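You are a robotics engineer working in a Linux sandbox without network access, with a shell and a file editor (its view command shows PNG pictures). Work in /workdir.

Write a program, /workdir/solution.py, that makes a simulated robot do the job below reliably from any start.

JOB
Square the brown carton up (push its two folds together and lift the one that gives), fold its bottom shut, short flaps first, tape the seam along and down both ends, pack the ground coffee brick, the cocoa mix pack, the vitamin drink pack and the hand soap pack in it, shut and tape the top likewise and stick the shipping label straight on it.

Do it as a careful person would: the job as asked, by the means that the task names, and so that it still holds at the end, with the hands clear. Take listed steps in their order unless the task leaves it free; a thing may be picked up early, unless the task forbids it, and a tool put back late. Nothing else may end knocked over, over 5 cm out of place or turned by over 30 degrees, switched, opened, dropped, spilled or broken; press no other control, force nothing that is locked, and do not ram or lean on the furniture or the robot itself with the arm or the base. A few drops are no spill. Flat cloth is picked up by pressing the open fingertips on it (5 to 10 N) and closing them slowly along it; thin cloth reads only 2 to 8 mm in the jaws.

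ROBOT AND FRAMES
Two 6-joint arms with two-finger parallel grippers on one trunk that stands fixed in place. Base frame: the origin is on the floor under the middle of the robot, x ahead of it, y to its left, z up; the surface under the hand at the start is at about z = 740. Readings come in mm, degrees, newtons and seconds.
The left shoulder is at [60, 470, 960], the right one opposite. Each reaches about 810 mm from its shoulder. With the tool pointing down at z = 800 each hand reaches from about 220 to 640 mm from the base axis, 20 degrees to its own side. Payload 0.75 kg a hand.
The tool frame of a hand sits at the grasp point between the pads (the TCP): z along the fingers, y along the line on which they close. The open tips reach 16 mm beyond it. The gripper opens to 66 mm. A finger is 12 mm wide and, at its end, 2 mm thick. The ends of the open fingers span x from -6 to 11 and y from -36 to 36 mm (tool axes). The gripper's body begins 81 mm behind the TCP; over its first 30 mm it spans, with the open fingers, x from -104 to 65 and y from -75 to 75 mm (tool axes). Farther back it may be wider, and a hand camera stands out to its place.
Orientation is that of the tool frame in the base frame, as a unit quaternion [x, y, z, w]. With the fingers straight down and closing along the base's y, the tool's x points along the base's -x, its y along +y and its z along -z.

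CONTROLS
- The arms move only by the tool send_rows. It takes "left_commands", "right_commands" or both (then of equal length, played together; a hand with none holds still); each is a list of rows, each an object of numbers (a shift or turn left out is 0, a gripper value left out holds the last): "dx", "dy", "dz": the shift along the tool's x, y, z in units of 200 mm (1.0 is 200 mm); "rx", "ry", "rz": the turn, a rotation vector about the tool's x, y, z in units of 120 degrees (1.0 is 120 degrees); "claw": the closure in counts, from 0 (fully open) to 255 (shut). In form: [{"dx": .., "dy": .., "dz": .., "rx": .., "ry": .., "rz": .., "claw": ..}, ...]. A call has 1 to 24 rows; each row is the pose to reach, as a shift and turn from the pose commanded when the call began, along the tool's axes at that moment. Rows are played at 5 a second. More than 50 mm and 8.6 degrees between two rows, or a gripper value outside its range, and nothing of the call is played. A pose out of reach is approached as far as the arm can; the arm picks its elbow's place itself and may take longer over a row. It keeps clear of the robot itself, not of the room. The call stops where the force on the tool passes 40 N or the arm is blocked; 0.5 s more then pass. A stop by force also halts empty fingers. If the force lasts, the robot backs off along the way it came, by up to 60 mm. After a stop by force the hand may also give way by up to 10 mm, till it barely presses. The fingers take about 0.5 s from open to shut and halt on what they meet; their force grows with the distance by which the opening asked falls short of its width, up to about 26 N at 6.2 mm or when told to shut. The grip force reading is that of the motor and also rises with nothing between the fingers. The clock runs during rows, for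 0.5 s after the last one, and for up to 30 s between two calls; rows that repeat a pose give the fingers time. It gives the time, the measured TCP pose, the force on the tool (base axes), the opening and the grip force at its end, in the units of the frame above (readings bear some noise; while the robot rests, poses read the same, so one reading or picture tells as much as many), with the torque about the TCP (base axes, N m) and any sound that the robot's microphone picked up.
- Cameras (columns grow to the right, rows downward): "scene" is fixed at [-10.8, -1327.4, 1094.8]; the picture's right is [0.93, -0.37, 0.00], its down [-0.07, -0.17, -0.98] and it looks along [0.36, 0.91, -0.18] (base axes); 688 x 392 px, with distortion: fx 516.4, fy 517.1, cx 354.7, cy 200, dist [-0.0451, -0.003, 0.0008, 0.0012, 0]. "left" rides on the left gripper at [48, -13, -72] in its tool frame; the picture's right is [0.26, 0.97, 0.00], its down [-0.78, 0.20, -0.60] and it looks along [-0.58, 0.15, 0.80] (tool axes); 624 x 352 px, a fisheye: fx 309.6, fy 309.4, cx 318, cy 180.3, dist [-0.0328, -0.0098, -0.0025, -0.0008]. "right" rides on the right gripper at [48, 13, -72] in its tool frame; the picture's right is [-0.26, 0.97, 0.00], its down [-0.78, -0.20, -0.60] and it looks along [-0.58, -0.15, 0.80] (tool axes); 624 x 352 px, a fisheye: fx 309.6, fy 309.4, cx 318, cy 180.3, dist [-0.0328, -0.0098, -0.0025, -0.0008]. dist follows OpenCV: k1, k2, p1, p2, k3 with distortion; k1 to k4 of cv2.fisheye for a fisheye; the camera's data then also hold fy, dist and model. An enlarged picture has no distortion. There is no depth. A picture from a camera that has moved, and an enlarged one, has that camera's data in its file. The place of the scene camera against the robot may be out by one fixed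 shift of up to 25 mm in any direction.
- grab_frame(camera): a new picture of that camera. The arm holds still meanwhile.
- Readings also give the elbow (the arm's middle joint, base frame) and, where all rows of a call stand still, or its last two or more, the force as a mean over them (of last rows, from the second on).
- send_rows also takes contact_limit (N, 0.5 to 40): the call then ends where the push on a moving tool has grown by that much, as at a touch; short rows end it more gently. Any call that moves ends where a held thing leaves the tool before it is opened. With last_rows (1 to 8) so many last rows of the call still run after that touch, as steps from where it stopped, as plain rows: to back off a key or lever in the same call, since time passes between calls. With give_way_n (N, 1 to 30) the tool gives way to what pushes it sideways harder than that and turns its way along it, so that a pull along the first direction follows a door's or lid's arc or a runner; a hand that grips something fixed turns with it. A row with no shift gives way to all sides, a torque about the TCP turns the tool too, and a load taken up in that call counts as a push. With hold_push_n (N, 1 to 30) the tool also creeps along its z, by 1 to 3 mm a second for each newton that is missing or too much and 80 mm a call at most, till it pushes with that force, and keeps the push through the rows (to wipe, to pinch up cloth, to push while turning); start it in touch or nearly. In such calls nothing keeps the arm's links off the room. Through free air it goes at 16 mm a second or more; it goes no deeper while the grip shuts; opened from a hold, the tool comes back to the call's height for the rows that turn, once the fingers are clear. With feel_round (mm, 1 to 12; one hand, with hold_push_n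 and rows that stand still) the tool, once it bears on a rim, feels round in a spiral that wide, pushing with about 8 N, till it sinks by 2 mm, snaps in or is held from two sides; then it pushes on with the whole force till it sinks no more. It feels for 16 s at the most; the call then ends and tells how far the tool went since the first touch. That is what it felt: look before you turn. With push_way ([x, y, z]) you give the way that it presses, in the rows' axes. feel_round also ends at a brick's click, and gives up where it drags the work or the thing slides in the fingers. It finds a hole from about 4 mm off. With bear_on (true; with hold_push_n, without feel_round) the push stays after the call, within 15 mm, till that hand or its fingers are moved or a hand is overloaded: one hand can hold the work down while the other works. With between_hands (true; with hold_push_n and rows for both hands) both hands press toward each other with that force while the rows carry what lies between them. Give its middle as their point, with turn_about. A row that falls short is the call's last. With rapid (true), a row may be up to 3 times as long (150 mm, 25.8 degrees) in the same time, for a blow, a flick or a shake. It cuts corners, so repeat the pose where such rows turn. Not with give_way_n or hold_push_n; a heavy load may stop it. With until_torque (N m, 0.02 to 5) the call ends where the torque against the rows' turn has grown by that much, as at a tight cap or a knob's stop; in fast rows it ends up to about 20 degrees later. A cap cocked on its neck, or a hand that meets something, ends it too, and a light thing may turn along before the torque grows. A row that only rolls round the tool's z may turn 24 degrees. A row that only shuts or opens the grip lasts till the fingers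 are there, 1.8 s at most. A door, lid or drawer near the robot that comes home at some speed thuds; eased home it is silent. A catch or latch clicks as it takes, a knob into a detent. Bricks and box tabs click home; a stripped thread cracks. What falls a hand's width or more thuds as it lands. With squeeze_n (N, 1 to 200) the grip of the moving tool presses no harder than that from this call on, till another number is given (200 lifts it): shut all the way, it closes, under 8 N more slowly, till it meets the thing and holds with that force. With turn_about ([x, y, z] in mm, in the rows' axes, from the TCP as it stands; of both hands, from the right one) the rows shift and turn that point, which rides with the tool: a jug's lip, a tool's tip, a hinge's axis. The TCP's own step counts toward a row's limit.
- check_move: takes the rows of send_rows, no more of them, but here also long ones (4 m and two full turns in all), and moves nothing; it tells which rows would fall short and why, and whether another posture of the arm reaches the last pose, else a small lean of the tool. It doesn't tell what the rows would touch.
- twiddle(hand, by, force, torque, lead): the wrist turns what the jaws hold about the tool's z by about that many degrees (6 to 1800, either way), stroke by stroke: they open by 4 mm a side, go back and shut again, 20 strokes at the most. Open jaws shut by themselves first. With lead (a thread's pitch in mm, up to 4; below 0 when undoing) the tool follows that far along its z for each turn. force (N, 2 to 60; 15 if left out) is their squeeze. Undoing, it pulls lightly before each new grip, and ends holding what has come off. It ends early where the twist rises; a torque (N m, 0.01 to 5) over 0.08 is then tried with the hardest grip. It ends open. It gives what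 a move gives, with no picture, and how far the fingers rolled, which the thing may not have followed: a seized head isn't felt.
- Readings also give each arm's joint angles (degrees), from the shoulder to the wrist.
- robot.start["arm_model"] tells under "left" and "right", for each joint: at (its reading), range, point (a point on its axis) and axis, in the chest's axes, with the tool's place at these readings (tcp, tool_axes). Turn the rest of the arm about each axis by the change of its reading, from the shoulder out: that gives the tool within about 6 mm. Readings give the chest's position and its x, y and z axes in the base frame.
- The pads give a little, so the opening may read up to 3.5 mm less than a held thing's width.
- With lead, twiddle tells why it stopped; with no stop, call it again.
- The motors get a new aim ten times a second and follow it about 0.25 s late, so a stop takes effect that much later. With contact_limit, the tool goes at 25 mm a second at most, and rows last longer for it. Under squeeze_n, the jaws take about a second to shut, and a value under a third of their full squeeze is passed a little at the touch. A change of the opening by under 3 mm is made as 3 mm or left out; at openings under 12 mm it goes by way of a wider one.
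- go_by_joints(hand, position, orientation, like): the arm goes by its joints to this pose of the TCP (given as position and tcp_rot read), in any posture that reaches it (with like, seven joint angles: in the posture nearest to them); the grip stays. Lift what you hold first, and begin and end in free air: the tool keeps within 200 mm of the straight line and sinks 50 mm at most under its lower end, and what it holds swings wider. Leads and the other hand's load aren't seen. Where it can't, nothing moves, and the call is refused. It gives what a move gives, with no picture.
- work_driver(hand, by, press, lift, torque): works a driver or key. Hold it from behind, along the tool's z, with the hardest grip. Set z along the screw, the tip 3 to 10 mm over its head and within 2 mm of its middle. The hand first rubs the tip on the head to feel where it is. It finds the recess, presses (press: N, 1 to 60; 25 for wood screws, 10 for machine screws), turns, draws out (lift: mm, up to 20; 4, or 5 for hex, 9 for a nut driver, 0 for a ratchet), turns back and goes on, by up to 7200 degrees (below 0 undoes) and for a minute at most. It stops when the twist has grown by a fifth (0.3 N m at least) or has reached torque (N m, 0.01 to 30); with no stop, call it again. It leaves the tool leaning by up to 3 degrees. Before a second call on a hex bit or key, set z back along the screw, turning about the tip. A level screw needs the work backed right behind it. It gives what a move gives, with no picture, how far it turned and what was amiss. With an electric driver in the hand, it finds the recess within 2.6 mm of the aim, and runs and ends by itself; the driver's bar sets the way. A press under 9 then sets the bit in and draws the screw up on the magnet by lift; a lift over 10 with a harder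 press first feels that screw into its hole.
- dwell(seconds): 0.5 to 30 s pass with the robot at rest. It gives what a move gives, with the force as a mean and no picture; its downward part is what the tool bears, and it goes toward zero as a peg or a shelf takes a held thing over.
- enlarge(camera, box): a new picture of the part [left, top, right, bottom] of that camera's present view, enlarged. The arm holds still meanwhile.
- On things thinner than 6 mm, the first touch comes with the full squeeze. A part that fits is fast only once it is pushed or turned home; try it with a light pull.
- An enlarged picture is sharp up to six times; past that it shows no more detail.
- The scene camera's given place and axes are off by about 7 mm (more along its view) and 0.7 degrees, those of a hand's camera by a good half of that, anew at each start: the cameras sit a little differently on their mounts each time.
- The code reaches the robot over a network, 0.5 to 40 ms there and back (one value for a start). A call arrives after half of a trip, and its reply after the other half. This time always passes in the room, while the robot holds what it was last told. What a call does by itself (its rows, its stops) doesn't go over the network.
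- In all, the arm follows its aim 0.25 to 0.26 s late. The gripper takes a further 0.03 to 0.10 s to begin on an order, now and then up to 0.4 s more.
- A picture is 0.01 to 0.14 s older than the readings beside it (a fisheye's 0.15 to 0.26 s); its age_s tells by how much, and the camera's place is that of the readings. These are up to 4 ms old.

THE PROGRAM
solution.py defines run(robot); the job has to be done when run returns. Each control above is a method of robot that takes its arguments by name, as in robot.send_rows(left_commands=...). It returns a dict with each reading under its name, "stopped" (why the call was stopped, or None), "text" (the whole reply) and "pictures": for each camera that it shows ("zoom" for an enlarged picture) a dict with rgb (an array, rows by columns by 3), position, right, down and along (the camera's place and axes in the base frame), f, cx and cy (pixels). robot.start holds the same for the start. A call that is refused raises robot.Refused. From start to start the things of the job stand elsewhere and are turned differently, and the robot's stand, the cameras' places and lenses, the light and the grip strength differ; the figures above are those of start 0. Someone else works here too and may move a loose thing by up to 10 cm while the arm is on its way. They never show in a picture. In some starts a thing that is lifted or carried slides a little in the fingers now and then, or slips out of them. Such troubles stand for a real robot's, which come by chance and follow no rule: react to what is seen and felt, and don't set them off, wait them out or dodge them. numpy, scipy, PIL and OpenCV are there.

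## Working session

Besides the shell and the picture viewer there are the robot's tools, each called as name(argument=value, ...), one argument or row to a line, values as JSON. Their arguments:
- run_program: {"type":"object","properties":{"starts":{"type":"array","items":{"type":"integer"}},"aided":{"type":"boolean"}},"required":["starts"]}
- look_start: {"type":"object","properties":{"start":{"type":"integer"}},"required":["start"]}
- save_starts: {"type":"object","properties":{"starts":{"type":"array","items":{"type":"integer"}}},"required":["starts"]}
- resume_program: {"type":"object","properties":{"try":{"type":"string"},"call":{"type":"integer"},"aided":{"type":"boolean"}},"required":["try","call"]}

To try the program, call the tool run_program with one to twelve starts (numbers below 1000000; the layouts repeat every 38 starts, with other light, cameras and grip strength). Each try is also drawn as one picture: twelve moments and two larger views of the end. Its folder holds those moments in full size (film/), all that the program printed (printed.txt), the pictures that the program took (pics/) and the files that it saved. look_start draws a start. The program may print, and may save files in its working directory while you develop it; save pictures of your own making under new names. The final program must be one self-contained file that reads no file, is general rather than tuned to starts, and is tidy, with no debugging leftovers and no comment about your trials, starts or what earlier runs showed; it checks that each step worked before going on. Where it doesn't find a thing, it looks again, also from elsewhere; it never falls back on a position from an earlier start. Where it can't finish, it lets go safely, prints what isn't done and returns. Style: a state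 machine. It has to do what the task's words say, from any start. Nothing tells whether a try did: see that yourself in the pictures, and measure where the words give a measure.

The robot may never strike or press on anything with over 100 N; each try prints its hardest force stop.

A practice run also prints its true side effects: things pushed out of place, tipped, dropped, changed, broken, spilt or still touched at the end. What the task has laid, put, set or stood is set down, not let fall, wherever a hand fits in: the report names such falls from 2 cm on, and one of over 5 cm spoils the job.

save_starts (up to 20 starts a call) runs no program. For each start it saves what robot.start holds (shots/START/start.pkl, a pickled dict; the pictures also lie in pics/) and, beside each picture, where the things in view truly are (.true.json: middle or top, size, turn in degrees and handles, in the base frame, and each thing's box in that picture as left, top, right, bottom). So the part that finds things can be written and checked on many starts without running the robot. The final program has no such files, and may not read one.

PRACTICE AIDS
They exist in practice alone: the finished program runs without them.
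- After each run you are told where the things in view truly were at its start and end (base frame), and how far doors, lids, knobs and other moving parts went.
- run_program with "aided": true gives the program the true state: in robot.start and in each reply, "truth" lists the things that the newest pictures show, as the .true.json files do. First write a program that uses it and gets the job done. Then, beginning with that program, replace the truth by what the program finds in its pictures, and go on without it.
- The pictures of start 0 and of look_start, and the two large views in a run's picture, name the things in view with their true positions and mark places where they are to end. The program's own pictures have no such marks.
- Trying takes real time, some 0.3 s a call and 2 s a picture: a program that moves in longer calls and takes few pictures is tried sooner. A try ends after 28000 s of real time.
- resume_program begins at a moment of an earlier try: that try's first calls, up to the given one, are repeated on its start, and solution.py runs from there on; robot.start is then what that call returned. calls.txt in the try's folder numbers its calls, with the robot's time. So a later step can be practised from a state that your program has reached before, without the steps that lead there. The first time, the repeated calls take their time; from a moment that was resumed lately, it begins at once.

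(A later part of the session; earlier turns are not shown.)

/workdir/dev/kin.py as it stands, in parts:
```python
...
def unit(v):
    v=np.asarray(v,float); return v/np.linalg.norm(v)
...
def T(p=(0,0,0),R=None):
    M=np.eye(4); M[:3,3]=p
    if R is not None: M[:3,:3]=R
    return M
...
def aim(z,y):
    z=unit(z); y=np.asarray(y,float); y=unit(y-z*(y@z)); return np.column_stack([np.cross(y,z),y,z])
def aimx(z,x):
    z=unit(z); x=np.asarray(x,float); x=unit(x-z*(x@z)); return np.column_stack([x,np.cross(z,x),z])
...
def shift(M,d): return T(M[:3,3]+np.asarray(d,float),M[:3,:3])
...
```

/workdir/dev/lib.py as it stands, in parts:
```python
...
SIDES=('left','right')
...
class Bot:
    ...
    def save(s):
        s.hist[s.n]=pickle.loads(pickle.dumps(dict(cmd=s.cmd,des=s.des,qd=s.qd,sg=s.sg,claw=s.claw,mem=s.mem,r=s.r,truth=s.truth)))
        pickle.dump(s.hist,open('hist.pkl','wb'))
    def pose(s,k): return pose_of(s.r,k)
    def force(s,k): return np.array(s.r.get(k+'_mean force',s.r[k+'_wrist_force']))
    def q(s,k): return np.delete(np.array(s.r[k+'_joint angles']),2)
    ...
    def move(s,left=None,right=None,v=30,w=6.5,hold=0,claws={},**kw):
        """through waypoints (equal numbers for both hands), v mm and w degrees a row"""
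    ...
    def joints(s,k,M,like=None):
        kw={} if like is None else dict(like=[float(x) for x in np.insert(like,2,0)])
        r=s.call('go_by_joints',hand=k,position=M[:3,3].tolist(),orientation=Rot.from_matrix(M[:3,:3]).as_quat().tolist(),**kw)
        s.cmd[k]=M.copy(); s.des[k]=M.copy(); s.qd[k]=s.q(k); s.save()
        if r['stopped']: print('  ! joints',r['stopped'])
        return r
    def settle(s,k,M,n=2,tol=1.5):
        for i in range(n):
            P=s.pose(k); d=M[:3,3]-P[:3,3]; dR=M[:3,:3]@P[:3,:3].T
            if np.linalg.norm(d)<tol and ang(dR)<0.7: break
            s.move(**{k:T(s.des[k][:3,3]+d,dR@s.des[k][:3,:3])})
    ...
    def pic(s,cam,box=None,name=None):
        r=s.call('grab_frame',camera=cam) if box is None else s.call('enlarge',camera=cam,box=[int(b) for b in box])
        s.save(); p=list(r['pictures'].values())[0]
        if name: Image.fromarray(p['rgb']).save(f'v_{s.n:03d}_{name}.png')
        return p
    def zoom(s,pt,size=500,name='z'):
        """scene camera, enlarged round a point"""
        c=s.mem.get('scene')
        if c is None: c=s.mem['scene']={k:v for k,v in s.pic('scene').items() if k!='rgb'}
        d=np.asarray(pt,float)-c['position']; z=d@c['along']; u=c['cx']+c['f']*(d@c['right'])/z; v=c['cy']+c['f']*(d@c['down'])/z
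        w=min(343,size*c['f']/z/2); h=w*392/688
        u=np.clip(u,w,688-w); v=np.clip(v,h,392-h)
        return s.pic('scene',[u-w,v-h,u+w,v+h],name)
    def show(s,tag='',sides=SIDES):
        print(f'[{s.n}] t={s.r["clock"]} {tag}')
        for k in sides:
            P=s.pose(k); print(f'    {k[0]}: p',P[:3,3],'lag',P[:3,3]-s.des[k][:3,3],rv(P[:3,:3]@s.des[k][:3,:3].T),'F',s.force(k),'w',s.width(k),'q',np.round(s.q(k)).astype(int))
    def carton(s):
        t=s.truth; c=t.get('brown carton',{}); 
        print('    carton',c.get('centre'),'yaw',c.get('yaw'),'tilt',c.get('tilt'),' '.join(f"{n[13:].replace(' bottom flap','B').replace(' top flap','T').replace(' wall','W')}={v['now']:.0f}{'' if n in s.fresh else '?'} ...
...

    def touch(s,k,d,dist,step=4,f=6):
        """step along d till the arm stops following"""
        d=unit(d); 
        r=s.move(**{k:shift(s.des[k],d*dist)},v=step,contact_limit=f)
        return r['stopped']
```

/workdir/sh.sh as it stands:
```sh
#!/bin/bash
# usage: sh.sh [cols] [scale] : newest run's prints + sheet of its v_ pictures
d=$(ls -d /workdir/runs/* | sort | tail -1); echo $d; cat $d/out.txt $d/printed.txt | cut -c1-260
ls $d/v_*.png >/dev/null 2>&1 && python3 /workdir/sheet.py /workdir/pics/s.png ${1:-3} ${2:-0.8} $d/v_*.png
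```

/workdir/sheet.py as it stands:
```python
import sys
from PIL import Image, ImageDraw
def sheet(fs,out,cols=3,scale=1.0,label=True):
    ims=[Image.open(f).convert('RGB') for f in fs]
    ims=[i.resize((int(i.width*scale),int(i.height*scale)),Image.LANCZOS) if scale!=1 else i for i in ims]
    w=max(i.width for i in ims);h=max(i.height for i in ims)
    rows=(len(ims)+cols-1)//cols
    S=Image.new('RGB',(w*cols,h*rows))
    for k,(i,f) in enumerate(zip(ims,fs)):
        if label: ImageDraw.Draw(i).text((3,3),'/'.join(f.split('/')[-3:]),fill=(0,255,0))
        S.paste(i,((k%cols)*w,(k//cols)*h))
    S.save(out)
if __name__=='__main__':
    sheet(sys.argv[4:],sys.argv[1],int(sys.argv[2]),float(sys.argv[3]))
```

run_program(
  starts=[18],
  aided=true,
)

```text
start 18: the program ran to its end; ended at 29 s after 21 calls; force stops 0; side effects: none; picture: runs/008_start18/film.png
truly, at the start (base frame, mm): brown carton middle [420.0, -135.0, 742.0], turned -90.0 degrees; ground coffee brick middle [335.0, 60.0, 760.0], turned 0.0 degrees; brown carton inside top [375.0, -135.0, 818.0], turned -90.0 degrees; cocoa mix pack middle [321.0, 220.0, 758.0], turned 137.0 degrees; vitamin drink pack middle [428.0, 107.0, 755.0], turned -84.0 degrees; hand soap pack middle [451.0, 198.0, 755.0], turned 174.0 degrees; shipping label middle [545.0, 100.0, 815.0], turned -90.0 degrees; brown carton front bottom flap middle [331.0, -135.0, 742.0], turned to 0.0 degrees (shut 90.0, open 0.0); brown carton left bottom flap middle [335.0, -100.0, 748.0], turned to 0.0 degrees (shut 90.0, open 0.0); label feeder middle [571.0, 100.0, 777.0], turned -90.0 degrees; brown carton left wall middle [420.0, -100.0, 748.0], turned to 2.0 degrees (shut 90.0, open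 0.0); brown carton back bottom flap middle [331.0, -285.0, 751.0], turned to 0.0 degrees (shut 90.0, open 0.0); brown carton back wall middle [420.0, -285.0, 751.0], turned to 178.0 degrees (shut 90.0, open 0.0); brown carton right bottom flap middle [335.0, -320.0, 744.0], turned to -0.0 degrees (shut 90.0, open 0.0); brown carton left top flap middle [505.0, -100.0, 748.0], turned to 0.0 degrees (shut 90.0, open 0.0); brown carton front top flap middle [509.0, -135.0, 742.0], turned to 0.0 degrees (shut 90.0, open 0.0)
truly, at the end (base frame, mm): ground coffee brick middle [335.0, 60.0, 760.0], turned 0.0 degrees; brown carton inside top [383.0, -120.0, 819.0], turned -90.0 degrees; cocoa mix pack middle [321.0, 220.0, 758.0], turned 137.0 degrees; vitamin drink pack middle [428.0, 107.0, 755.0], turned -84.0 degrees; hand soap pack middle [451.0, 198.0, 755.0], turned 174.0 degrees; brown carton left wall middle [428.0, -85.0, 748.0], turned to 2.0 degrees (shut 90.0, open 0.0); brown carton left bottom flap middle [343.0, -84.0, 748.0], turned to 0.1 degrees (shut 90.0, open 0.0); brown carton left top flap middle [513.0, -85.0, 748.0], turned to 0.1 degrees (shut 90.0, open 0.0); brown carton front bottom flap middle [339.0, -120.0, 742.0], turned to -0.0 degrees (shut 90.0, open 0.0); brown carton right wall middle [427.0, -305.0, 744.0], turned to 2.0 degrees (shut 90.0, open 0.0); brown carton back wall middle [427.0, -270.0, 751.0], turned to 178.0 degrees (shut 90.0, open 0.0); brown carton right top flap middle [512.0, -305.0, 744.0], turned to 0.1 degrees (shut 90.0, open 0.0); label feeder middle [571.0, 100.0, 777.0], turned -90.0 degrees; brown carton right bottom flap middle [342.0, -305.0, 744.0], turned to 0.1 degrees (shut 90.0, open 0.0); brown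 carton back top flap middle [516.0, -270.0, 751.0], turned to 0.3 degrees (shut 90.0, open 0.0); brown carton back bottom flap middle [339.0, -269.0, 751.0], turned to 0.3 degrees (shut 90.0, open 0.0)
truly, parts that move: brown carton front bottom flap turns from 90 (shut) to 0 (open) degrees: 0 at the start, 0 to 0 on the way, -0 at the end; brown carton left bottom flap turns from 90 (shut) to 0 (open) degrees: 0 at the start, 0 to 0.1 on the way, 0.1 at the end; brown carton left wall turns from 90 (shut) to 0 (open) degrees: 2 at the start, 2 to 2 on the way, 2 at the end; brown carton back bottom flap turns from 90 (shut) to 0 (open) degrees: 0 at the start, 0 to 0.3 on the way, 0.3 at the end; brown carton back wall turns from 90 (shut) to 0 (open) degrees: 178 at the start, 178 to 178 on the way, 178 at the end; brown carton right bottom flap turns from 90 (shut) to 0 (open) degrees: -0 at the start, -0 to 0.1 on the way, 0.1 at the end; brown carton left top flap turns from 90 (shut) to 0 (open) degrees: 0 at the start, 0 to 0.1 on the way, 0.1 at the end; brown carton front top flap turns from 90 (shut) to 0 (open) degrees: 0 at the start, 0 to 0 on the way, 0 at the end
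```

```bash
cd /workdir && ./sh.sh
```

```text
/workdir/runs/008_start18
[3] t=5.6 
    l: p [418.    1.4 887.6] lag [ -2.    1.4 -12.4] [ 0.9  0.7 -0.2] F [-5.   4.9 -0.4] w 65.9 q [ 48  43  59  14  64 133]
    r: p [ 416.6 -419.3  893.8] lag [-3.4  0.7 -6.2] [-0.   1.   0.2] F [1.5 0.  2.2] w 65.9 q [  3   9 113  11  60  87]
[4] t=7.1 
    l: p [414.3   2.9 761.3] lag [ -5.7   2.9 -13.7] [ 0.9  1.  -0.2] F [ 1.1 -1.9  0.3] w 65.9 q [ 48  53  66  18  49 128]
    r: p [ 415.4 -419.8  770.7] lag [-4.6  0.2 -4.3] [-0.   1.2 -0.3] F [0.7 0.  2. ] w 65.9 q [  3  25 118  16  39  80]
   ! 5 ["stopped in row 3 (left hand): the force on the tool changed by as much as was asked; the commanded pose now lies on the row's line, as far along as the tool got"]
[5] t=8.3 touch
    l: p [414.3   2.8 759.3] lag [0. 0. 0.] [0. 0. 0.] F [0.9 1.  5.3] w 65.9 q [ 48  53  66  18  49 128]
   ! 6 ["stopped in row 6 (right hand): the force on the tool changed by as much as was asked; the commanded pose now lies on the row's line, as far along as the tool got"]
[6] t=10.1 touch
    r: p [ 417.3 -419.1  759. ] lag [0. 0. 0.] [0. 0. 0.] F [-0.5 -0.4  6.5] w 65.9 q [  2  27 118  17  36  79]
[8] t=11.2 left in
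    l: p [413.4  -6.3 760.8] lag [-1.   1.   1.4] [ 0.2  0.  -0.3] F [-4.4  6.4  1.8] w 65.9 q [ 49  54  63  17  50 129]
    r: p [ 417.2 -419.2  759. ] lag [-0.1 -0.1  0. ] [-0.1  0.1 -0.2] F [ 0.6 -0.2  5.4] w 65.9 q [  3  27 118  17  36  79]
    carton [420.0, -135.0, 742.0] yaw -90.0 tilt 0 backB=0? backW=178 frontB=0 frontT=0? leftB=0 leftT=0 leftW=2 rightB=-0 rightT=-0 rightW=2
[9] t=13.0 in 2
    l: p [414.3  -6.1 761. ] lag [-0.1  1.2  1.6] [ 0.5 -0.  -0.2] F [-4.3  7.2  1.7] w 65.9 q [ 49  54  63  17  50 129]
    r: p [ 422.  -403.2  759.6] lag [ 4.7 -2.1  0.6] [-0.2 -0.4 -0.8] F [-4.5 -4.8  3.2] w 65.9 q [  5  27 117  17  36  82]
    carton [419.0, -131.0, 742.0] yaw -89.0 tilt 0 backB=0 backW=178 frontB=0? frontT=0? leftB=0 leftT=0 leftW=2 rightB=-0 rightT=-0 rightW=2
[10] t=14.3 in 3
    l: p [416.7  -3.4 760. ] lag [2.3 3.9 0.6] [0.7 0.2 0.4] F [-3.5  8.9  1.6] w 65.9 q [ 49  54  63  17  51 130]
    r: p [ 422.5 -399.3  759.7] lag [ 5.2 -4.2  0.7] [-0.3 -0.5 -1.3] F [-3.3 -6.8  2.4] w 65.9 q [  6  27 117  17  36  84]
    carton [420.0, -128.0, 742.0] yaw -89.0 tilt 0 backB=0 backW=178 frontB=0? frontT=0? leftB=0 leftT=0 leftW=2 rightB=-0 rightT=-0 rightW=2
[11] t=15.7 in 4
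    l: p [419.2  -1.1 760. ] lag [4.8 6.2 0.6] [0.8 0.3 0.7] F [-3.1 10.7  2.7] w 65.9 q [ 48  54  63  17  51 130]
    r: p [ 423.1 -396.7  759.8] lag [ 5.8 -7.6  0.8] [-0.3 -0.5 -1.8] F [ -4.4 -10.6   4.4] w 65.9 q [  6  27 117  17  36  85]
    carton [422.0, -125.0, 742.0] yaw -90.0 tilt 0 backB=0 backW=178 frontB=0? frontT=0? leftB=0 leftT=0 leftW=2 rightB=-0 rightT=-0 rightW=2
[12] t=17.0 in 5
    l: p [421.8   1.2 759.4] lag [7.4 8.5 0. ] [0.9 0.3 1. ] F [-2.5 12.1  3.7] w 65.9 q [ 48  54  63  16  51 130]
    r: p [ 423.5 -394.2  759.8] lag [  6.2 -11.1   0.8] [-0.5 -0.5 -2.2] F [ -4.2 -14.4   5.6] w 65.9 q [  7  27 117  17  36  86]
    carton [424.0, -122.0, 742.0] yaw -90.0 tilt 0 backB=0 backW=178 frontB=0? frontT=0? leftB=0 leftT=0 leftW=2 rightB=-0 rightT=-0 rightW=2
[13] t=18.6 arc 5
    l: p [422.1   1.7 759.2] lag [ 7.7  9.  -0.2] [1.  0.4 1.6] F [-2.2 11.8  4.6] w 65.9 q [ 48  54  63  16  51 130]
    r: p [ 421.5 -392.7  770.4] lag [  4.2 -10.2  -1.7] [-0.7  0.1 -2. ] F [ -0.8 -11.3  -3. ] w 65.9 q [  7  26 117  15  38  87]
    carton [424.0, -121.0, 745.0] yaw -90.0 tilt 1 backB=0 backW=178 frontB=0? frontT=0? leftB=0 leftT=0 leftW=2 rightB=-0 rightT=-0 rightW=2
[14] t=20.1 arc 10
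    l: p [422.2   1.9 759.3] lag [ 7.8  9.2 -0.1] [1.  0.5 1.7] F [-2.2 11.8  5.3] w 65.9 q [ 48  54  63  16  51 130]
    r: p [ 421.2 -392.   783. ] lag [  3.9 -11.2  -2. ] [-0.9  0.1 -2. ] F [ -1.  -12.6  -2.7] w 65.9 q [  7  24 117  14  40  88]
    carton [424.0, -121.0, 748.0] yaw -90.0 tilt 3 backB=0 backW=178 frontB=0? frontT=0? leftB=0 leftT=0 leftW=2 rightB=-0 rightT=-0 rightW=2
[15] t=22.1 arc 20
    l: p [422.2   2.1 759.2] lag [ 7.8  9.4 -0.2] [1.1 0.6 2.1] F [-3.1 12.3  6. ] w 65.9 q [ 48  54  63  16  51 131]
    r: p [ 421.8 -388.5  809.9] lag [  4.5 -14.4  -0.4] [-1.1  0.  -1.9] F [ -1.6 -15.3  -1.3] w 65.9 q [  8  20 116  13  44  91]
    carton [424.0, -120.0, 756.0] yaw -90.0 tilt 8 backB=0? backW=178 frontB=0 frontT=0? leftB=0 leftT=0 leftW=2 rightB=-0 rightT=-0 rightW=2
[16] t=24.0 arc 30
    l: p [424.4   4.1 758.9] lag [10.  11.4 -0.5] [1.2 0.7 2.3] F [-2.2 15.2  8.7] w 65.9 q [ 48  54  63  16  51 131]
    r: p [ 422.7 -381.9  834.9] lag [  5.4 -18.9   0.9] [-1.5 -0.2 -1.7] F [ -2.4 -18.4   0.8] w 65.9 q [  9  17 115  12  48  94]
    carton [426.0, -116.0, 763.0] yaw -90.0 tilt 11 backB=0 backW=178 frontB=0 frontT=0? leftB=0 leftT=0 leftW=2 rightB=-0 rightT=-0 rightW=2
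[17] t=26.4 arc 45
    l: p [425.2   5.4 759. ] lag [10.8 12.7 -0.4] [1.3 0.8 2.6] F [-3.6 16.8  9.4] w 65.9 q [ 48  54  63  16  51 131]
    r: p [ 425.5 -372.8  867.4] lag [  8.2 -33.6   2.3] [-2.8 -0.6 -1. ] F [ -4.1 -28.    4.9] w 65.9 q [ 11  13 112   9  54  97]
    carton [428.0, -113.0, 773.0] yaw -90.0 tilt 17 backB=0 backW=178 frontB=0 frontT=0? leftB=0 leftT=0 leftW=2 rightB=-0 rightT=-0 rightW=2
   ! 18 ['stopped in row 9 (right hand): the arm was blocked (hand on something outside); the commanded pose is now the measured one']
[18] t=28.6 arc 60
    l: p [425.7   5.6 759.1] lag [11.3 12.9 -0.3] [1.2 0.7 2.7] F [-2.5 15.2  9.5] w 65.9 q [ 48  54  63  16  51 131]
    r: p [ 436.7 -368.3  890.6] lag [0. 0. 0.] [0. 0. 0.] F [ -3.9 -32.8   6.5] w 65.9 q [ 12  12 108   8  58 100]
    carton [431.0, -112.0, 779.0] yaw -88.0 tilt 20 backB=0? backW=178 frontB=0 frontT=0 leftB=0 leftT=0 leftW=2 rightB=-0 rightT=-0 rightW=2
```

View /workdir/pics/s.png

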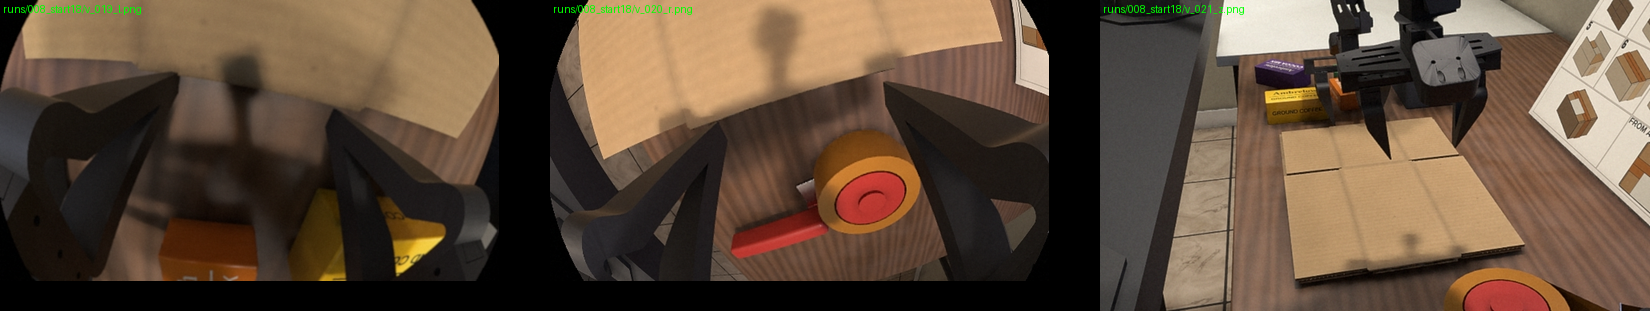

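```bash
cd /workdir && python3 - <<'E'
s=open('/workdir/dev/lib.py').read()
s=s.replace("s.cmd[k]=M.copy(); s.des[k]=M.copy(); s.qd[k]=s.q(k); s.save()","s.cmd[k]=s.pose(k); s.des[k]=s.pose(k); s.qd[k]=s.q(k); s.save()")
s=s.replace("""    def carton(s):
""","""    def brief(s,tag=''):
        t=s.truth; c=t.get('brown carton',{})
        print(f'[{s.n}] {tag}',' '.join(f"{k[0]}{s.pose(k)[:3,3]} F{np.round(s.force(k)).astype(int)}" for k in SIDES),'| c',c.get('centre'),c.get('yaw'),c.get('tilt'),'W',t['brown carton left wall']['now'],t.get('brown carton right wall',{}).get('now'))
    def carton(s):
""")
open('/workdir/dev/lib.py','w').write(s)
E
cat > dev/exp.py <<'E'
from lib import *
def trial(b,RL,RR,claw,push,tag):
    c=np.array(b.truth['brown carton']['centre']); print('---',tag)
    b.move(left=T([c[0],c[1]+135,850],RL),right=T([c[0],c[1]-285,850],RR),claws=dict(left=claw,right=claw))
    b.move(left=T([c[0],c[1]+135,770],RL),right=T([c[0],c[1]-285,770],RR)); b.show()
    for k in SIDES: b.touch(k,-Z,40,f=4)
    L=b.pose('left'); R=b.pose('right')
    b.move(left=shift(L,[0,-18,0]),v=5)
    b.touch('right',Y,50,f=push); b.brief('pushed')
    R=shift(b.des['right'],[0,push*1.3,0])
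    for a in (0,4,8,12):
        r=np.radians(a); b.move(right=shift(R,[0,150*(1-np.cos(r)),150*np.sin(r)]),v=4,hold=2); b.brief(f'arc {a}')
    b.zoom([420,-210,760],450)
    if b.truth['brown carton left wall']['now']>4: return True
    b.move(right=R,v=8); b.move(left=shift(L,[0,0,5]),right=shift(R,[0,-30,5]))
def run(robot):
    b=Bot(robot); b.verb=40; b.pic('scene')
    RL=aimx([0,-0.34,-0.94],-Y); RR=aimx([0,0.17,-0.98],Y)
    if trial(b,RL,RR,0,3,'open light'): return
    if trial(b,aim([0,-0.5,-0.87],Y),aim([0,0.5,-0.87],Y),255,4,'closed lean30 light'): return
    if trial(b,aim([0,-0.5,-0.87],Y),aim([0,0.5,-0.87],Y),255,15,'closed lean30 hard'): return
    if trial(b,aim([0,-0.2,-0.98],Y),aim([0,0,-1],Y),255,15,'closed upright hard'): return
E
```

```text
(no output)
```

run_program(
  starts=[19],
  aided=true,
)

```text
start 19: the program ran to its end; ended at 80 s after 55 calls; force stops 0; side effects: none; picture: runs/009_start19/film.png
truly, at the start (base frame, mm): brown carton middle [470.0, -85.0, 742.0], turned -90.0 degrees; ground coffee brick middle [341.0, 121.0, 760.0], turned 0.0 degrees; brown carton inside top [425.0, -85.0, 818.0], turned -90.0 degrees; cocoa mix pack middle [356.0, 246.0, 758.0], turned -80.0 degrees; vitamin drink pack middle [490.0, 235.0, 755.0], turned 71.0 degrees; hand soap pack middle [603.0, 275.0, 755.0], turned -60.0 degrees; shipping label middle [595.0, 150.0, 815.0], turned -90.0 degrees; brown carton front bottom flap middle [381.0, -85.0, 742.0], turned to 0.0 degrees (shut 90.0, open 0.0); brown carton left bottom flap middle [385.0, -50.0, 748.0], turned to 0.0 degrees (shut 90.0, open 0.0); brown carton left wall middle [470.0, -50.0, 748.0], turned to 2.0 degrees (shut 90.0, open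 0.0); brown carton back bottom flap middle [381.0, -235.0, 751.0], turned to 0.0 degrees (shut 90.0, open 0.0); brown carton back wall middle [470.0, -235.0, 751.0], turned to 178.0 degrees (shut 90.0, open 0.0); brown carton right bottom flap middle [385.0, -270.0, 744.0], turned to -0.0 degrees (shut 90.0, open 0.0); brown carton left top flap middle [555.0, -50.0, 748.0], turned to 0.0 degrees (shut 90.0, open 0.0); brown carton right wall middle [470.0, -270.0, 744.0], turned to 2.0 degrees (shut 90.0, open 0.0); brown carton front top flap middle [559.0, -85.0, 742.0], turned to 0.0 degrees (shut 90.0, open 0.0)
truly, at the end (base frame, mm): brown carton middle [477.0, -72.0, 742.0], turned -90.0 degrees; ground coffee brick middle [341.0, 121.0, 760.0], turned 0.0 degrees; brown carton inside top [432.0, -72.0, 818.0], turned -90.0 degrees; cocoa mix pack middle [356.0, 246.0, 758.0], turned -80.0 degrees; vitamin drink pack middle [490.0, 235.0, 755.0], turned 71.0 degrees; hand soap pack middle [603.0, 275.0, 755.0], turned -60.0 degrees; shipping label middle [595.0, 150.0, 815.0], turned -90.0 degrees; brown carton right wall middle [477.0, -257.0, 744.0], turned to 2.0 degrees (shut 90.0, open 0.0); brown carton left wall middle [477.0, -37.0, 748.0], turned to 2.0 degrees (shut 90.0, open 0.0); brown carton right bottom flap middle [392.0, -257.0, 744.0], turned to -0.0 degrees (shut 90.0, open 0.0); brown carton back wall middle [477.0, -222.0, 751.0], turned to 178.0 degrees (shut 90.0, open 0.0); brown carton left top flap middle [562.0, -37.0, 748.0], turned to 0.0 degrees (shut 90.0, open 0.0); brown carton left bottom flap middle [392.0, -37.0, 748.0], turned to 0.0 degrees (shut 90.0, open 0.0); brown carton right top flap middle [562.0, -257.0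, 744.0], turned to -0.0 degrees (shut 90.0, open 0.0); red tape gun middle [488.0, -489.0, 769.0], turned 9.0 degrees; brown carton back bottom flap middle [388.0, -222.0, 751.0], turned to 0.0 degrees (shut 90.0, open 0.0)
truly, parts that move: brown carton front bottom flap turns from 90 (shut) to 0 (open) degrees: 0 at the start, 0 to 0 on the way, 0 at the end; brown carton left bottom flap turns from 90 (shut) to 0 (open) degrees: 0 at the start, 0 to 0 on the way, 0 at the end; brown carton left wall turns from 90 (shut) to 0 (open) degrees: 2 at the start, 2 to 2 on the way, 2 at the end; brown carton back bottom flap turns from 90 (shut) to 0 (open) degrees: 0 at the start, 0 to 0 on the way, 0 at the end; brown carton back wall turns from 90 (shut) to 0 (open) degrees: 178 at the start, 178 to 178 on the way, 178 at the end; brown carton right bottom flap turns from 90 (shut) to 0 (open) degrees: -0 at the start, -0 to -0 on the way, -0 at the end; brown carton left top flap turns from 90 (shut) to 0 (open) degrees: 0 at the start, 0 to 0 on the way, 0 at the end; brown carton right wall turns from 90 (shut) to 0 (open) degrees: 2 at the start, 2 to 2 on the way, 2 at the end
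```

```bash
cd /workdir && ./sh.sh 2 | grep -v '   !'
```

```text
/workdir/runs/009_start19
--- open light
[5] t=6.7 
    l: p [468.4  49.6 768.7] lag [-1.6 -0.4 -1.3] [ 0.8  0.3 -0.4] F [ 2.  -1.1  1.2] w 66.0 q [ 41  53  64  19  52 120]
    r: p [ 468.  -366.5  768.3] lag [-2.   3.5 -1.7] [ 0.7  0.5 -0.3] F [ 0.3 -0.3  1.5] w 66.0 q [  9  32 105  16  43  88]
[9] pushed l[466.   35.3 753.9] F[ 1 -1  1] r[ 473.7 -363.3  758.4] F[2 0 0] | c [470.0, -85.0, 742.0] -90.0 0 W 2.0 2.0
[10] arc 0 l[465.9  35.3 753.8] F[ 1 -1  0] r[ 471.6 -361.2  758.3] F[-2  0  0] | c [470.0, -85.0, 742.0] -90.0 0 W 2.0 2.0
[11] arc 4 l[465.9  35.3 753.8] F[1 0 0] r[ 473.4 -360.   769.6] F[ 2  0 -3] | c [470.0, -85.0, 742.0] -90.0 0 W 2.0 2.0
[12] arc 8 l[466.   35.3 753.4] F[1 0 0] r[ 472.1 -359.8  778.4] F[ 0  0 -3] | c [470.0, -85.0, 742.0] -90.0 0 W 2.0 2.0
[13] arc 12 l[465.9  35.3 753.4] F[ 1 -1  0] r[ 471.6 -358.7  788.2] F[-1  0 -3] | c [470.0, -85.0, 742.0] -90.0 0 W 2.0 2.0
--- closed lean30 light
[18] t=25.2 
    l: p [471.6  54.6 775.9] lag [1.6 4.6 5.9] [ 0.3 -0.  -0.5] F [-0.8  0.7  0.6] w 0.0 q [38 50 73 34 44 15]
    r: p [ 468.6 -372.6  775.6] lag [-1.4 -2.6  5.6] [ 0.5  0.2 -0.3] F [ 0.7 -0.4  1.9] w 0.0 q [  0  34 106  42  49 -31]
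[22] pushed l[476.1  34.9 769. ] F[-4  5  0] r[ 466.6 -324.8  772.3] F[-2  0 -2] | c [470.0, -85.0, 742.0] -90.0 0 W 2.0 2.0
[23] arc 0 l[476.2  34.8 769. ] F[-4  3  1] r[ 466.5 -319.6  772.8] F[ 0  0 -1] | c [470.0, -85.0, 742.0] -90.0 0 W 2.0 2.0
[24] arc 4 l[476.3  34.6 769.1] F[-4  3  1] r[ 469.  -319.3  789.9] F[ 2  0 -3] | c [470.0, -85.0, 742.0] -90.0 0 W 2.0 2.0
[25] arc 8 l[476.3  34.5 769. ] F[-3  2  1] r[ 467.8 -318.6  801.3] F[ 1  0 -3] | c [470.0, -85.0, 742.0] -90.0 0 W 2.0 2.0
[26] arc 12 l[476.4  34.4 769. ] F[-3  2  1] r[ 468.2 -316.5  809.9] F[ 0  0 -3] | c [470.0, -85.0, 742.0] -90.0 0 W 2.0 2.0
--- closed lean30 hard
[31] t=43.0 
    l: p [470.2  48.9 775.4] lag [ 0.2 -1.1  5.4] [-0.   0.  -0.7] F [-0.7  1.4  1.5] w 0.0 q [38 50 72 35 44 15]
    r: p [ 467.8 -369.5  782.9] lag [-2.2  0.5 12.9] [ 0.6 -0.9 -0.2] F [0.5 0.  0.7] w 0.0 q [  0  32 107  43  48 -31]
[35] pushed l[473.4  27.1 771.2] F[-4  4  2] r[ 466.  -317.7  793.4] F[-2 -1  0] | c [470.0, -85.0, 742.0] -90.0 0 W 2.0 2.0
[36] arc 0 l[473.5  26.8 771.3] F[-4  3  1] r[ 467.2 -298.8  795.6] F[-3 -1  1] | c [470.0, -85.0, 742.0] -90.0 0 W 2.0 2.0
[37] arc 4 l[473.5  26.7 771.3] F[-3  3  1] r[ 467.1 -298.7  807.4] F[ 1  0 -3] | c [470.0, -85.0, 742.0] -90.0 0 W 2.0 2.0
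[38] arc 8 l[473.5  26.6 771.2] F[-3  3  1] r[ 466.5 -298.   816.4] F[-1  0 -3] | c [470.0, -85.0, 742.0] -90.0 0 W 2.0 2.0
[39] arc 12 l[473.1  26.5 771.1] F[-3  2  1] r[ 465.9 -297.5  826.8] F[-1  0 -3] | c [470.0, -85.0, 742.0] -90.0 0 W 2.0 2.0
--- closed upright hard
[44] t=62.1 
    l: p [472.6  45.1 773.4] lag [ 2.6 -4.9  3.4] [-0.6 -0.7 -1. ] F [ 2.  -1.4  1.9] w 0.0 q [43 56 55 10 60 38]
    r: p [ 465.4 -368.3  786.7] lag [-4.6  1.7 16.7] [ 0.3 -2.1  0.2] F [1.4 0.4 1.6] w 0.0 q [ 14  28 106   0  44  14]
[48] pushed l[481.   36.6 755.6] F[-2  4  2] r[ 467.6 -334.1  772.7] F[2 1 0] | c [477.0, -72.0, 742.0] -90.0 0 W 2.0 2.0
[49] arc 0 l[481.1  36.5 755.9] F[-2  2  1] r[ 463.3 -319.3  770. ] F[ 0 -1 -2] | c [477.0, -72.0, 742.0] -90.0 0 W 2.0 2.0
[50] arc 4 l[481.1  36.4 755.9] F[-2  1  1] r[ 467.7 -316.7  791.5] F[ 2  1 -3] | c [477.0, -72.0, 742.0] -90.0 0 W 2.0 2.0
[51] arc 8 l[481.1  36.3 756. ] F[-1  1  1] r[ 465.3 -315.9  801.6] F[ 1  0 -3] | c [477.0, -72.0, 742.0] -90.0 0 W 2.0 2.0
[52] arc 12 l[481.   36.2 756. ] F[-1  1  0] r[ 464.1 -313.9  811.4] F[-1 -1 -3] | c [477.0, -72.0, 742.0] -90.0 0 W 2.0 2.0
```

View /workdir/pics/s.png

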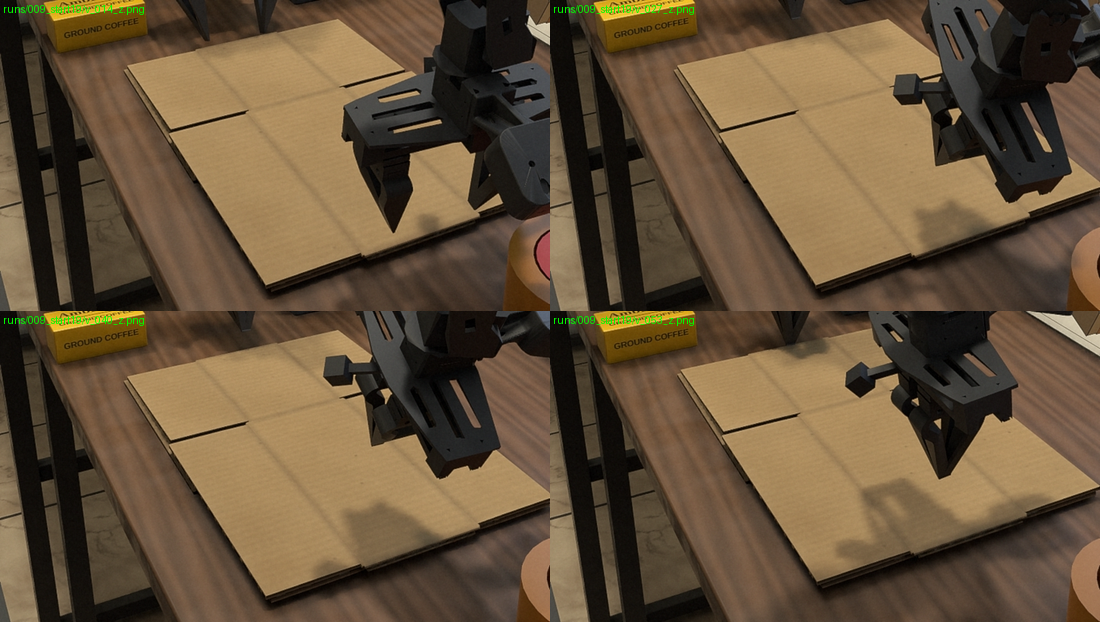

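```bash
cd /workdir
python3 - <<'E'
s=open('/workdir/dev/lib.py').read()
a=s.index("    def touch(s")
s=s[:a]+'''    def lag(s,k): return s.pose(k)[:3,3]-s.des[k][:3,3]
    def touch(s,k,d,dist,step=3,f=5,lag=3.5):
        """step along d till the arm stops following and the force has risen"""
        d=unit(d); s.move(**{k:shift(s.des[k],d*step)}); l0=s.lag(k)@d; f0=s.force(k)@d
        for i in range(int(dist/step)):
            s.move(**{k:shift(s.des[k],d*step)})
            l=s.lag(k)@d; F=s.force(k)@d
            if s.verb>200: print('     touch',s.pose(k)[:3,3],round(l,1),round(F,1))
            if l0-l>lag and f0-F>f: return True
            l0=max(l0,l); f0=max(f0,F)
        return False
'''
open('/workdir/dev/lib.py','w').write(s)
E
cat > dev/exp.py <<'E'
from lib import *
def trial(b,RL,RR,claw,push,tag):
    c=np.array(b.truth['brown carton']['centre']); print('---',tag)
    b.move(left=T([c[0],c[1]+135,850],RL),right=T([c[0],c[1]-285,850],RR),claws=dict(left=claw,right=claw))
    b.move(left=T([c[0],c[1]+135,768],RL),right=T([c[0],c[1]-285,768],RR)); b.show()
    for k in SIDES: b.touch(k,-Z,40,f=4)
    L=shift(b.des['left'],[0,0,b.lag('left')[2]-1]); R=shift(b.des['right'],[0,0,b.lag('right')[2]])
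    b.move(left=shift(L,[0,-18,0]),right=R,v=5)
    b.touch('right',Y,50,f=push,step=4); b.brief('pushed')
    R=b.des['right']
    for a in (4,8,12):
        r=np.radians(a); b.move(right=shift(R,[0,150*(1-np.cos(r)),150*np.sin(r)]),v=4,hold=2); b.brief(f'arc {a}')
    b.zoom([420,-210,760],450)
    if b.truth['brown carton left wall']['now']>4: return True
    b.move(right=R,v=8); b.move(left=shift(L,[0,0,5]),right=shift(R,[0,-30,5]))
def run(robot):
    b=Bot(robot); b.verb=400; b.pic('scene')
    RL=aimx([0,-0.34,-0.94],-Y); RR=aimx([0,0.17,-0.98],Y)
    if trial(b,RL,RR,0,3,'open light'): return
    b.verb=40
    if trial(b,aim([0,-0.5,-0.87],Y),aim([0,0.5,-0.87],Y),255,4,'closed lean30 light'): return
    if trial(b,aim([0,-0.5,-0.87],Y),aim([0,0.5,-0.87],Y),255,18,'closed lean30 hard'): return
    if trial(b,aim([0,-0.2,-0.98],Y),aim([0,0,-1],Y),255,18,'closed upright hard'): return
E
```

```text
(no output)
```

run_program(
  starts=[19],
  aided=true,
)

```text
start 19: the program ran to its end; ended at 111 s after 123 calls; force stops 0; side effects: none; picture: runs/010_start19/film.png
truly, at the start (base frame, mm): brown carton middle [470.0, -85.0, 742.0], turned -90.0 degrees; ground coffee brick middle [341.0, 121.0, 760.0], turned 0.0 degrees; brown carton inside top [425.0, -85.0, 818.0], turned -90.0 degrees; cocoa mix pack middle [356.0, 246.0, 758.0], turned -80.0 degrees; vitamin drink pack middle [490.0, 235.0, 755.0], turned 71.0 degrees; hand soap pack middle [603.0, 275.0, 755.0], turned -60.0 degrees; shipping label middle [595.0, 150.0, 815.0], turned -90.0 degrees; brown carton front bottom flap middle [381.0, -85.0, 742.0], turned to 0.0 degrees (shut 90.0, open 0.0); brown carton left bottom flap middle [385.0, -50.0, 748.0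], turned to 0.0 degrees (shut 90.0, open 0.0); brown carton left wall middle [470.0, -50.0, 748.0], turned to 2.0 degrees (shut 90.0, open 0.0); brown carton back bottom flap middle [381.0, -235.0, 751.0], turned to 0.0 degrees (shut 90.0, open 0.0); brown carton back wall middle [470.0, -235.0, 751.0], turned to 178.0 degrees (shut 90.0, open 0.0); brown carton right bottom flap middle [385.0, -270.0, 744.0], turned to -0.0 degrees (shut 90.0, open 0.0); brown carton left top flap middle [555.0, -50.0, 748.0], turned to 0.0 degrees (shut 90.0, open 0.0); brown carton right wall middle [470.0, -270.0, 744.0], turned to 2.0 degrees (shut 90.0, open 0.0); brown carton front top flap middle [559.0, -85.0, 742.0], turned to 0.0 degrees (shut 90.0, open 0.0)
truly, at the end (base frame, mm): brown carton middle [490.0, -68.0, 742.0], turned -96.0 degrees; ground coffee brick middle [341.0, 121.0, 760.0], turned 0.0 degrees; brown carton inside top [445.0, -63.0, 818.0], turned -96.0 degrees; cocoa mix pack middle [356.0, 246.0, 758.0], turned -80.0 degrees; vitamin drink pack middle [490.0, 235.0, 755.0], turned 71.0 degrees; hand soap pack middle [603.0, 275.0, 755.0], turned -60.0 degrees; shipping label middle [595.0, 150.0, 815.0], turned -90.0 degrees; brown carton left wall middle [494.0, -33.0, 748.0], turned to 2.0 degrees (shut 90.0, open 0.0); brown carton right wall middle [469.0, -252.0, 744.0], turned to 2.0 degrees (shut 90.0, open 0.0); brown carton right top flap middle [554.0, -261.0, 744.0], turned to 0.0 degrees (shut 90.0, open 0.0); brown carton left bottom flap middle [409.0, -24.0, 748.0], turned to 0.0 degrees (shut 90.0, open 0.0); brown carton back wall middle [473.0, -217.0, 751.0], turned to 178.0 degrees (shut 90.0, open 0.0); brown carton left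 top flap middle [578.0, -43.0, 748.0], turned to 0.0 degrees (shut 90.0, open 0.0); brown carton back top flap middle [561.0, -227.0, 751.0], turned to 0.0 degrees (shut 90.0, open 0.0); brown carton right bottom flap middle [385.0, -243.0, 744.0], turned to 0.0 degrees (shut 90.0, open 0.0); brown carton front bottom flap middle [401.0, -58.0, 742.0], turned to 0.0 degrees (shut 90.0, open 0.0)
truly, parts that move: brown carton front bottom flap turns from 90 (shut) to 0 (open) degrees: 0 at the start, 0 to 0 on the way, 0 at the end; brown carton left bottom flap turns from 90 (shut) to 0 (open) degrees: 0 at the start, 0 to 0 on the way, 0 at the end; brown carton left wall turns from 90 (shut) to 0 (open) degrees: 2 at the start, 2 to 2 on the way, 2 at the end; brown carton back bottom flap turns from 90 (shut) to 0 (open) degrees: 0 at the start, 0 to 0 on the way, 0 at the end; brown carton back wall turns from 90 (shut) to 0 (open) degrees: 178 at the start, 178 to 178 on the way, 178 at the end; brown carton right bottom flap turns from 90 (shut) to 0 (open) degrees: -0 at the start, -0 to -0 on the way, 0 at the end; brown carton left top flap turns from 90 (shut) to 0 (open) degrees: 0 at the start, 0 to 0 on the way, 0 at the end; brown carton right wall turns from 90 (shut) to 0 (open) degrees: 2 at the start, 2 to 2 on the way, 2 at the end
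```

```bash
cd /workdir && ./sh.sh 2
```

```text
/workdir/runs/010_start19
--- open light
[5] t=6.5 
    l: p [468.4  50.4 767.5] lag [-1.6  0.4 -0.5] [ 0.6  0.1 -0.2] F [ 2.1 -1.   1.1] w 66.0 q [ 41  53  65  19  51 120]
    r: p [ 468.  -366.7  766.3] lag [-2.   3.3 -1.7] [ 0.3  0.8 -0.6] F [ 0.4 -0.3  1.5] w 66.0 q [  9  32 104  15  43  89]
     touch [466.7  52.1 756.3] 5.7 -2.1
     touch [466.2  52.4 751.2] 7.8 -2.2
     touch [467.9  51.3 751.1] 4.9 -4.3
     touch [468.9  50.9 750.9] 2.1 -5.7
     touch [ 466.8 -366.4  758.1] 3.9 -2.3
     touch [ 467.  -366.5  757.1] 1.9 -7.8
     touch [ 467.2 -366.6  757. ] -1.0 -10.7
     touch [ 469.3 -358.8  757.1] 3.2 -1.6
     touch [ 470.1 -357.4  757. ] 0.6 -3.2
     touch [ 470.1 -355.   756.8] -1.0 -4.0
[19] pushed l[477.6  37.2 750.6] F[-4  6  5] r[ 470.1 -355.   756.8] F[-4 -4  4] | c [471.0, -81.0, 742.0] -90.0 0 W 2.0 2.0
[20] arc 4 l[475.6  34.9 750.6] F[-4  6  5] r[ 468.7 -351.7  761.8] F[ 0 -1 -4] | c [481.0, -80.0, 743.0] -93.0 1 W 2.0 2.0
[21] arc 8 l[475.7  34.7 750.6] F[-3  5  5] r[ 468.8 -351.5  770.8] F[ 1 -2 -3] | c [481.0, -80.0, 746.0] -93.0 2 W 2.0 2.0
[22] arc 12 l[475.8  34.7 750.5] F[-3  6  5] r[ 468.4 -350.7  781.9] F[ 0 -2 -4] | c [481.0, -80.0, 749.0] -93.0 4 W 2.0 2.0
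--- closed lean30 light
[27] t=28.7 
    l: p [482.8  56.  765.6] lag [ 1.8  1.  -2.4] [0.7 0.2 0.3] F [-0.3 -0.7  1.2] w 0.0 q [37 52 70 34 45 16]
    r: p [ 483.2 -363.6  768.5] lag [2.2 1.4 0.5] [ 0.3  0.3 -0.3] F [-2.3 -0.4  8.6] w 0.0 q [  1  36 102  42  49 -29]
[52] pushed l[487.2  38.6 745.5] F[-2  4  5] r[ 482.3 -310.1  767.3] F[-3 -1  3] | c [481.0, -77.0, 743.0] -93.0 1 W 2.0 2.0
[53] arc 4 l[487.2  38.5 745.5] F[-3  4  5] r[ 480.7 -310.4  774.4] F[ 4  0 -3] | c [482.0, -77.0, 742.0] -93.0 0 W 2.0 2.0
[54] arc 8 l[487.3  38.5 745.5] F[-3  4  5] r[ 479.7 -308.7  785.4] F[ 3  1 -3] | c [482.0, -77.0, 742.0] -93.0 0 W 2.0 2.0
[55] arc 12 l[487.3  38.4 745.5] F[-2  4  6] r[ 479.4 -307.4  794.2] F[ 0  0 -3] | c [482.0, -77.0, 742.0] -93.0 0 W 2.0 2.0
--- closed lean30 hard
[60] t=56.8 
    l: p [483.   50.6 765.8] lag [-2.   1.6 -2.2] [ 0.7  0.4 -0.3] F [ 0.8 -0.1  0.9] w 0.0 q [37 53 68 33 46 16]
    r: p [ 484.9 -368.3  768.8] lag [-0.1  2.7  0.8] [ 0.4  0.5 -0.6] F [-2.5 -0.8  9.5] w 0.0 q [  0  36 102  41  50 -29]
[86] pushed l[491.8  33.2 745.2] F[-4  4  4] r[ 485.5 -315.8  767.5] F[-4 -1  1] | c [485.0, -84.0, 743.0] -95.0 1 W 2.0 2.0
[87] arc 4 l[491.9  33.1 745.2] F[-2  4  5] r[ 483.1 -315.   774.7] F[ 3  1 -3] | c [486.0, -84.0, 742.0] -96.0 0 W 2.0 2.0
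[88] arc 8 l[491.9  32.9 745.1] F[-2  4  5] r[ 482.7 -314.7  784.5] F[ 2  0 -3] | c [486.0, -84.0, 742.0] -96.0 0 W 2.0 2.0
[89] arc 12 l[491.9  32.9 745.1] F[-2  4  6] r[ 481.7 -313.   792.4] F[-1  0 -3] | c [486.0, -84.0, 742.0] -96.0 0 W 2.0 2.0
--- closed upright hard
[94] t=86.3 
    l: p [485.4  49.4 764.9] lag [-1.6  0.4 -3.1] [ 1.   0.4 -0.3] F [ 1.9 -1.3  2. ] w 0.0 q [42 60 48  9 65 38]
    r: p [ 484.1 -367.2  763.6] lag [-2.9  3.8 -4.4] [0.  0.5 0.3] F [ 1.2 -0.3  1.4] w 0.0 q [14 35 99  0 47 13]
[117] pushed l[496.2  36.8 749.3] F[-5 11  9] r[ 490.5 -342.4  756.1] F[ -8 -18  11] | c [488.0, -74.0, 742.0] -96.0 0 W 2.0 2.0
[118] arc 4 l[497.8  39.  749.2] F[-5 12 12] r[ 488.6 -340.1  757.3] F[ -1 -16  -3] | c [489.0, -72.0, 742.0] -96.0 0 W 2.0 2.0
[119] arc 8 l[499.1  39.8 749.2] F[-4 13 11] r[ 488.3 -338.5  768.1] F[  1 -15  -2] | c [489.0, -71.0, 745.0] -96.0 2 W 2.0 2.0
[120] arc 12 l[500.6  41.8 749.3] F[-4 13 10] r[ 488.2 -336.2  777.6] F[ -1 -15  -3] | c [490.0, -69.0, 748.0] -97.0 3 W 2.0 2.0
```

View /workdir/pics/s.png

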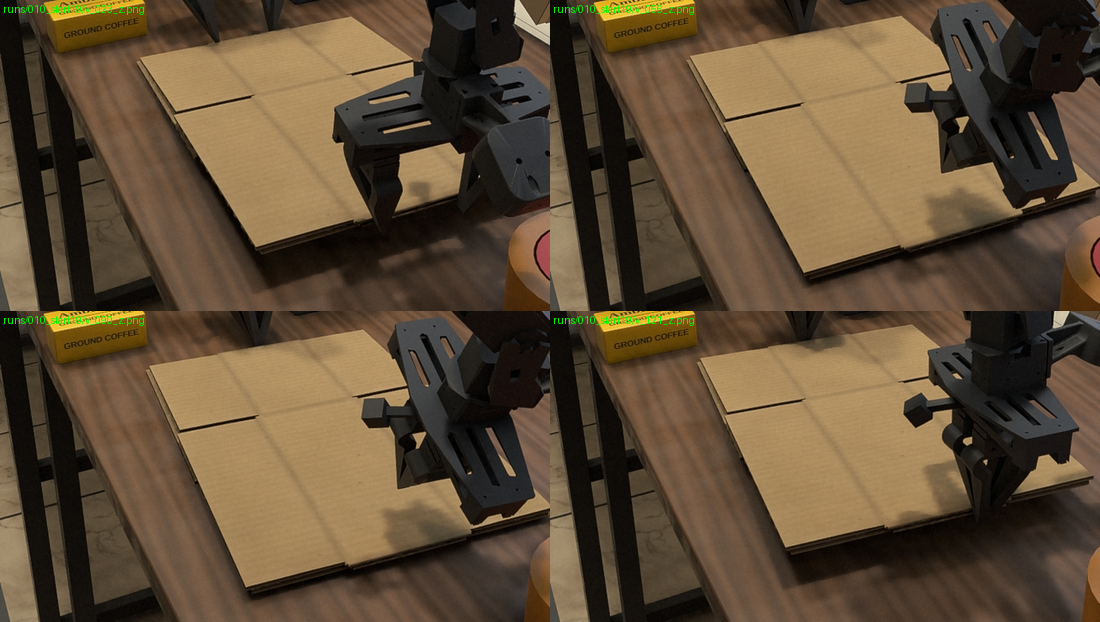

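```bash
cd /workdir && cat > dev/exp.py <<'E'
from lib import *
def lean(deg,d):
    d=unit(d); return aimx(np.sin(np.radians(deg))*d-np.cos(np.radians(deg))*Z,d)
def run(robot):
    b=Bot(robot); b.verb=60; b.pic('scene')
    RL=lean(14,-Y); RR=lean(18,Y)
    c=np.array(b.truth['brown carton']['centre'])
    b.move(left=T([c[0],c[1]+135,850],RL),right=T([c[0],c[1]-285,850],RR),claws=dict(left=255,right=255))
    b.move(left=T([c[0],c[1]+135,768],RL),right=T([c[0],c[1]-285,768],RR)); b.show()
    for k in SIDES: b.touch(k,-Z,40,f=4)
    L=shift(b.des['left'],[0,0,b.lag('left')[2]-3]); R0=shift(b.des['right'],[0,0,b.lag('right')[2]])
    b.show('touch')
    L=shift(L,[0,-25,0]); b.move(left=L,right=R0,v=5)
    for h in (3,4.5,6,7.5):
        R=shift(R0,[0,-5,h]); b.move(right=shift(R,[0,0,8])); b.move(right=R); b.settle('right',R); R=b.des['right']; b.brief(f'h={h}')
        b.move(right=shift(R,[0,20,0]),v=5); b.brief('near')
        b.move(left=shift(L,[0,-15,0]),right=shift(R,[0,45,0]),v=5,hold=2); b.brief('pushed')
        b.zoom([470,-345,750],150)
        for z in (6,14):
            b.move(right=shift(R,[0,48,z]),v=4,hold=2); b.brief(f'up {z}')
        if b.truth['brown carton left wall']['now']>3: break
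        b.move(right=shift(R,[0,45,0]),v=8); b.move(left=L,right=R)
    b.pic('left',[230,60,410,240],name='l'); b.pic('right',[230,60,410,240],name='r')
E
```

```text
(no output)
```

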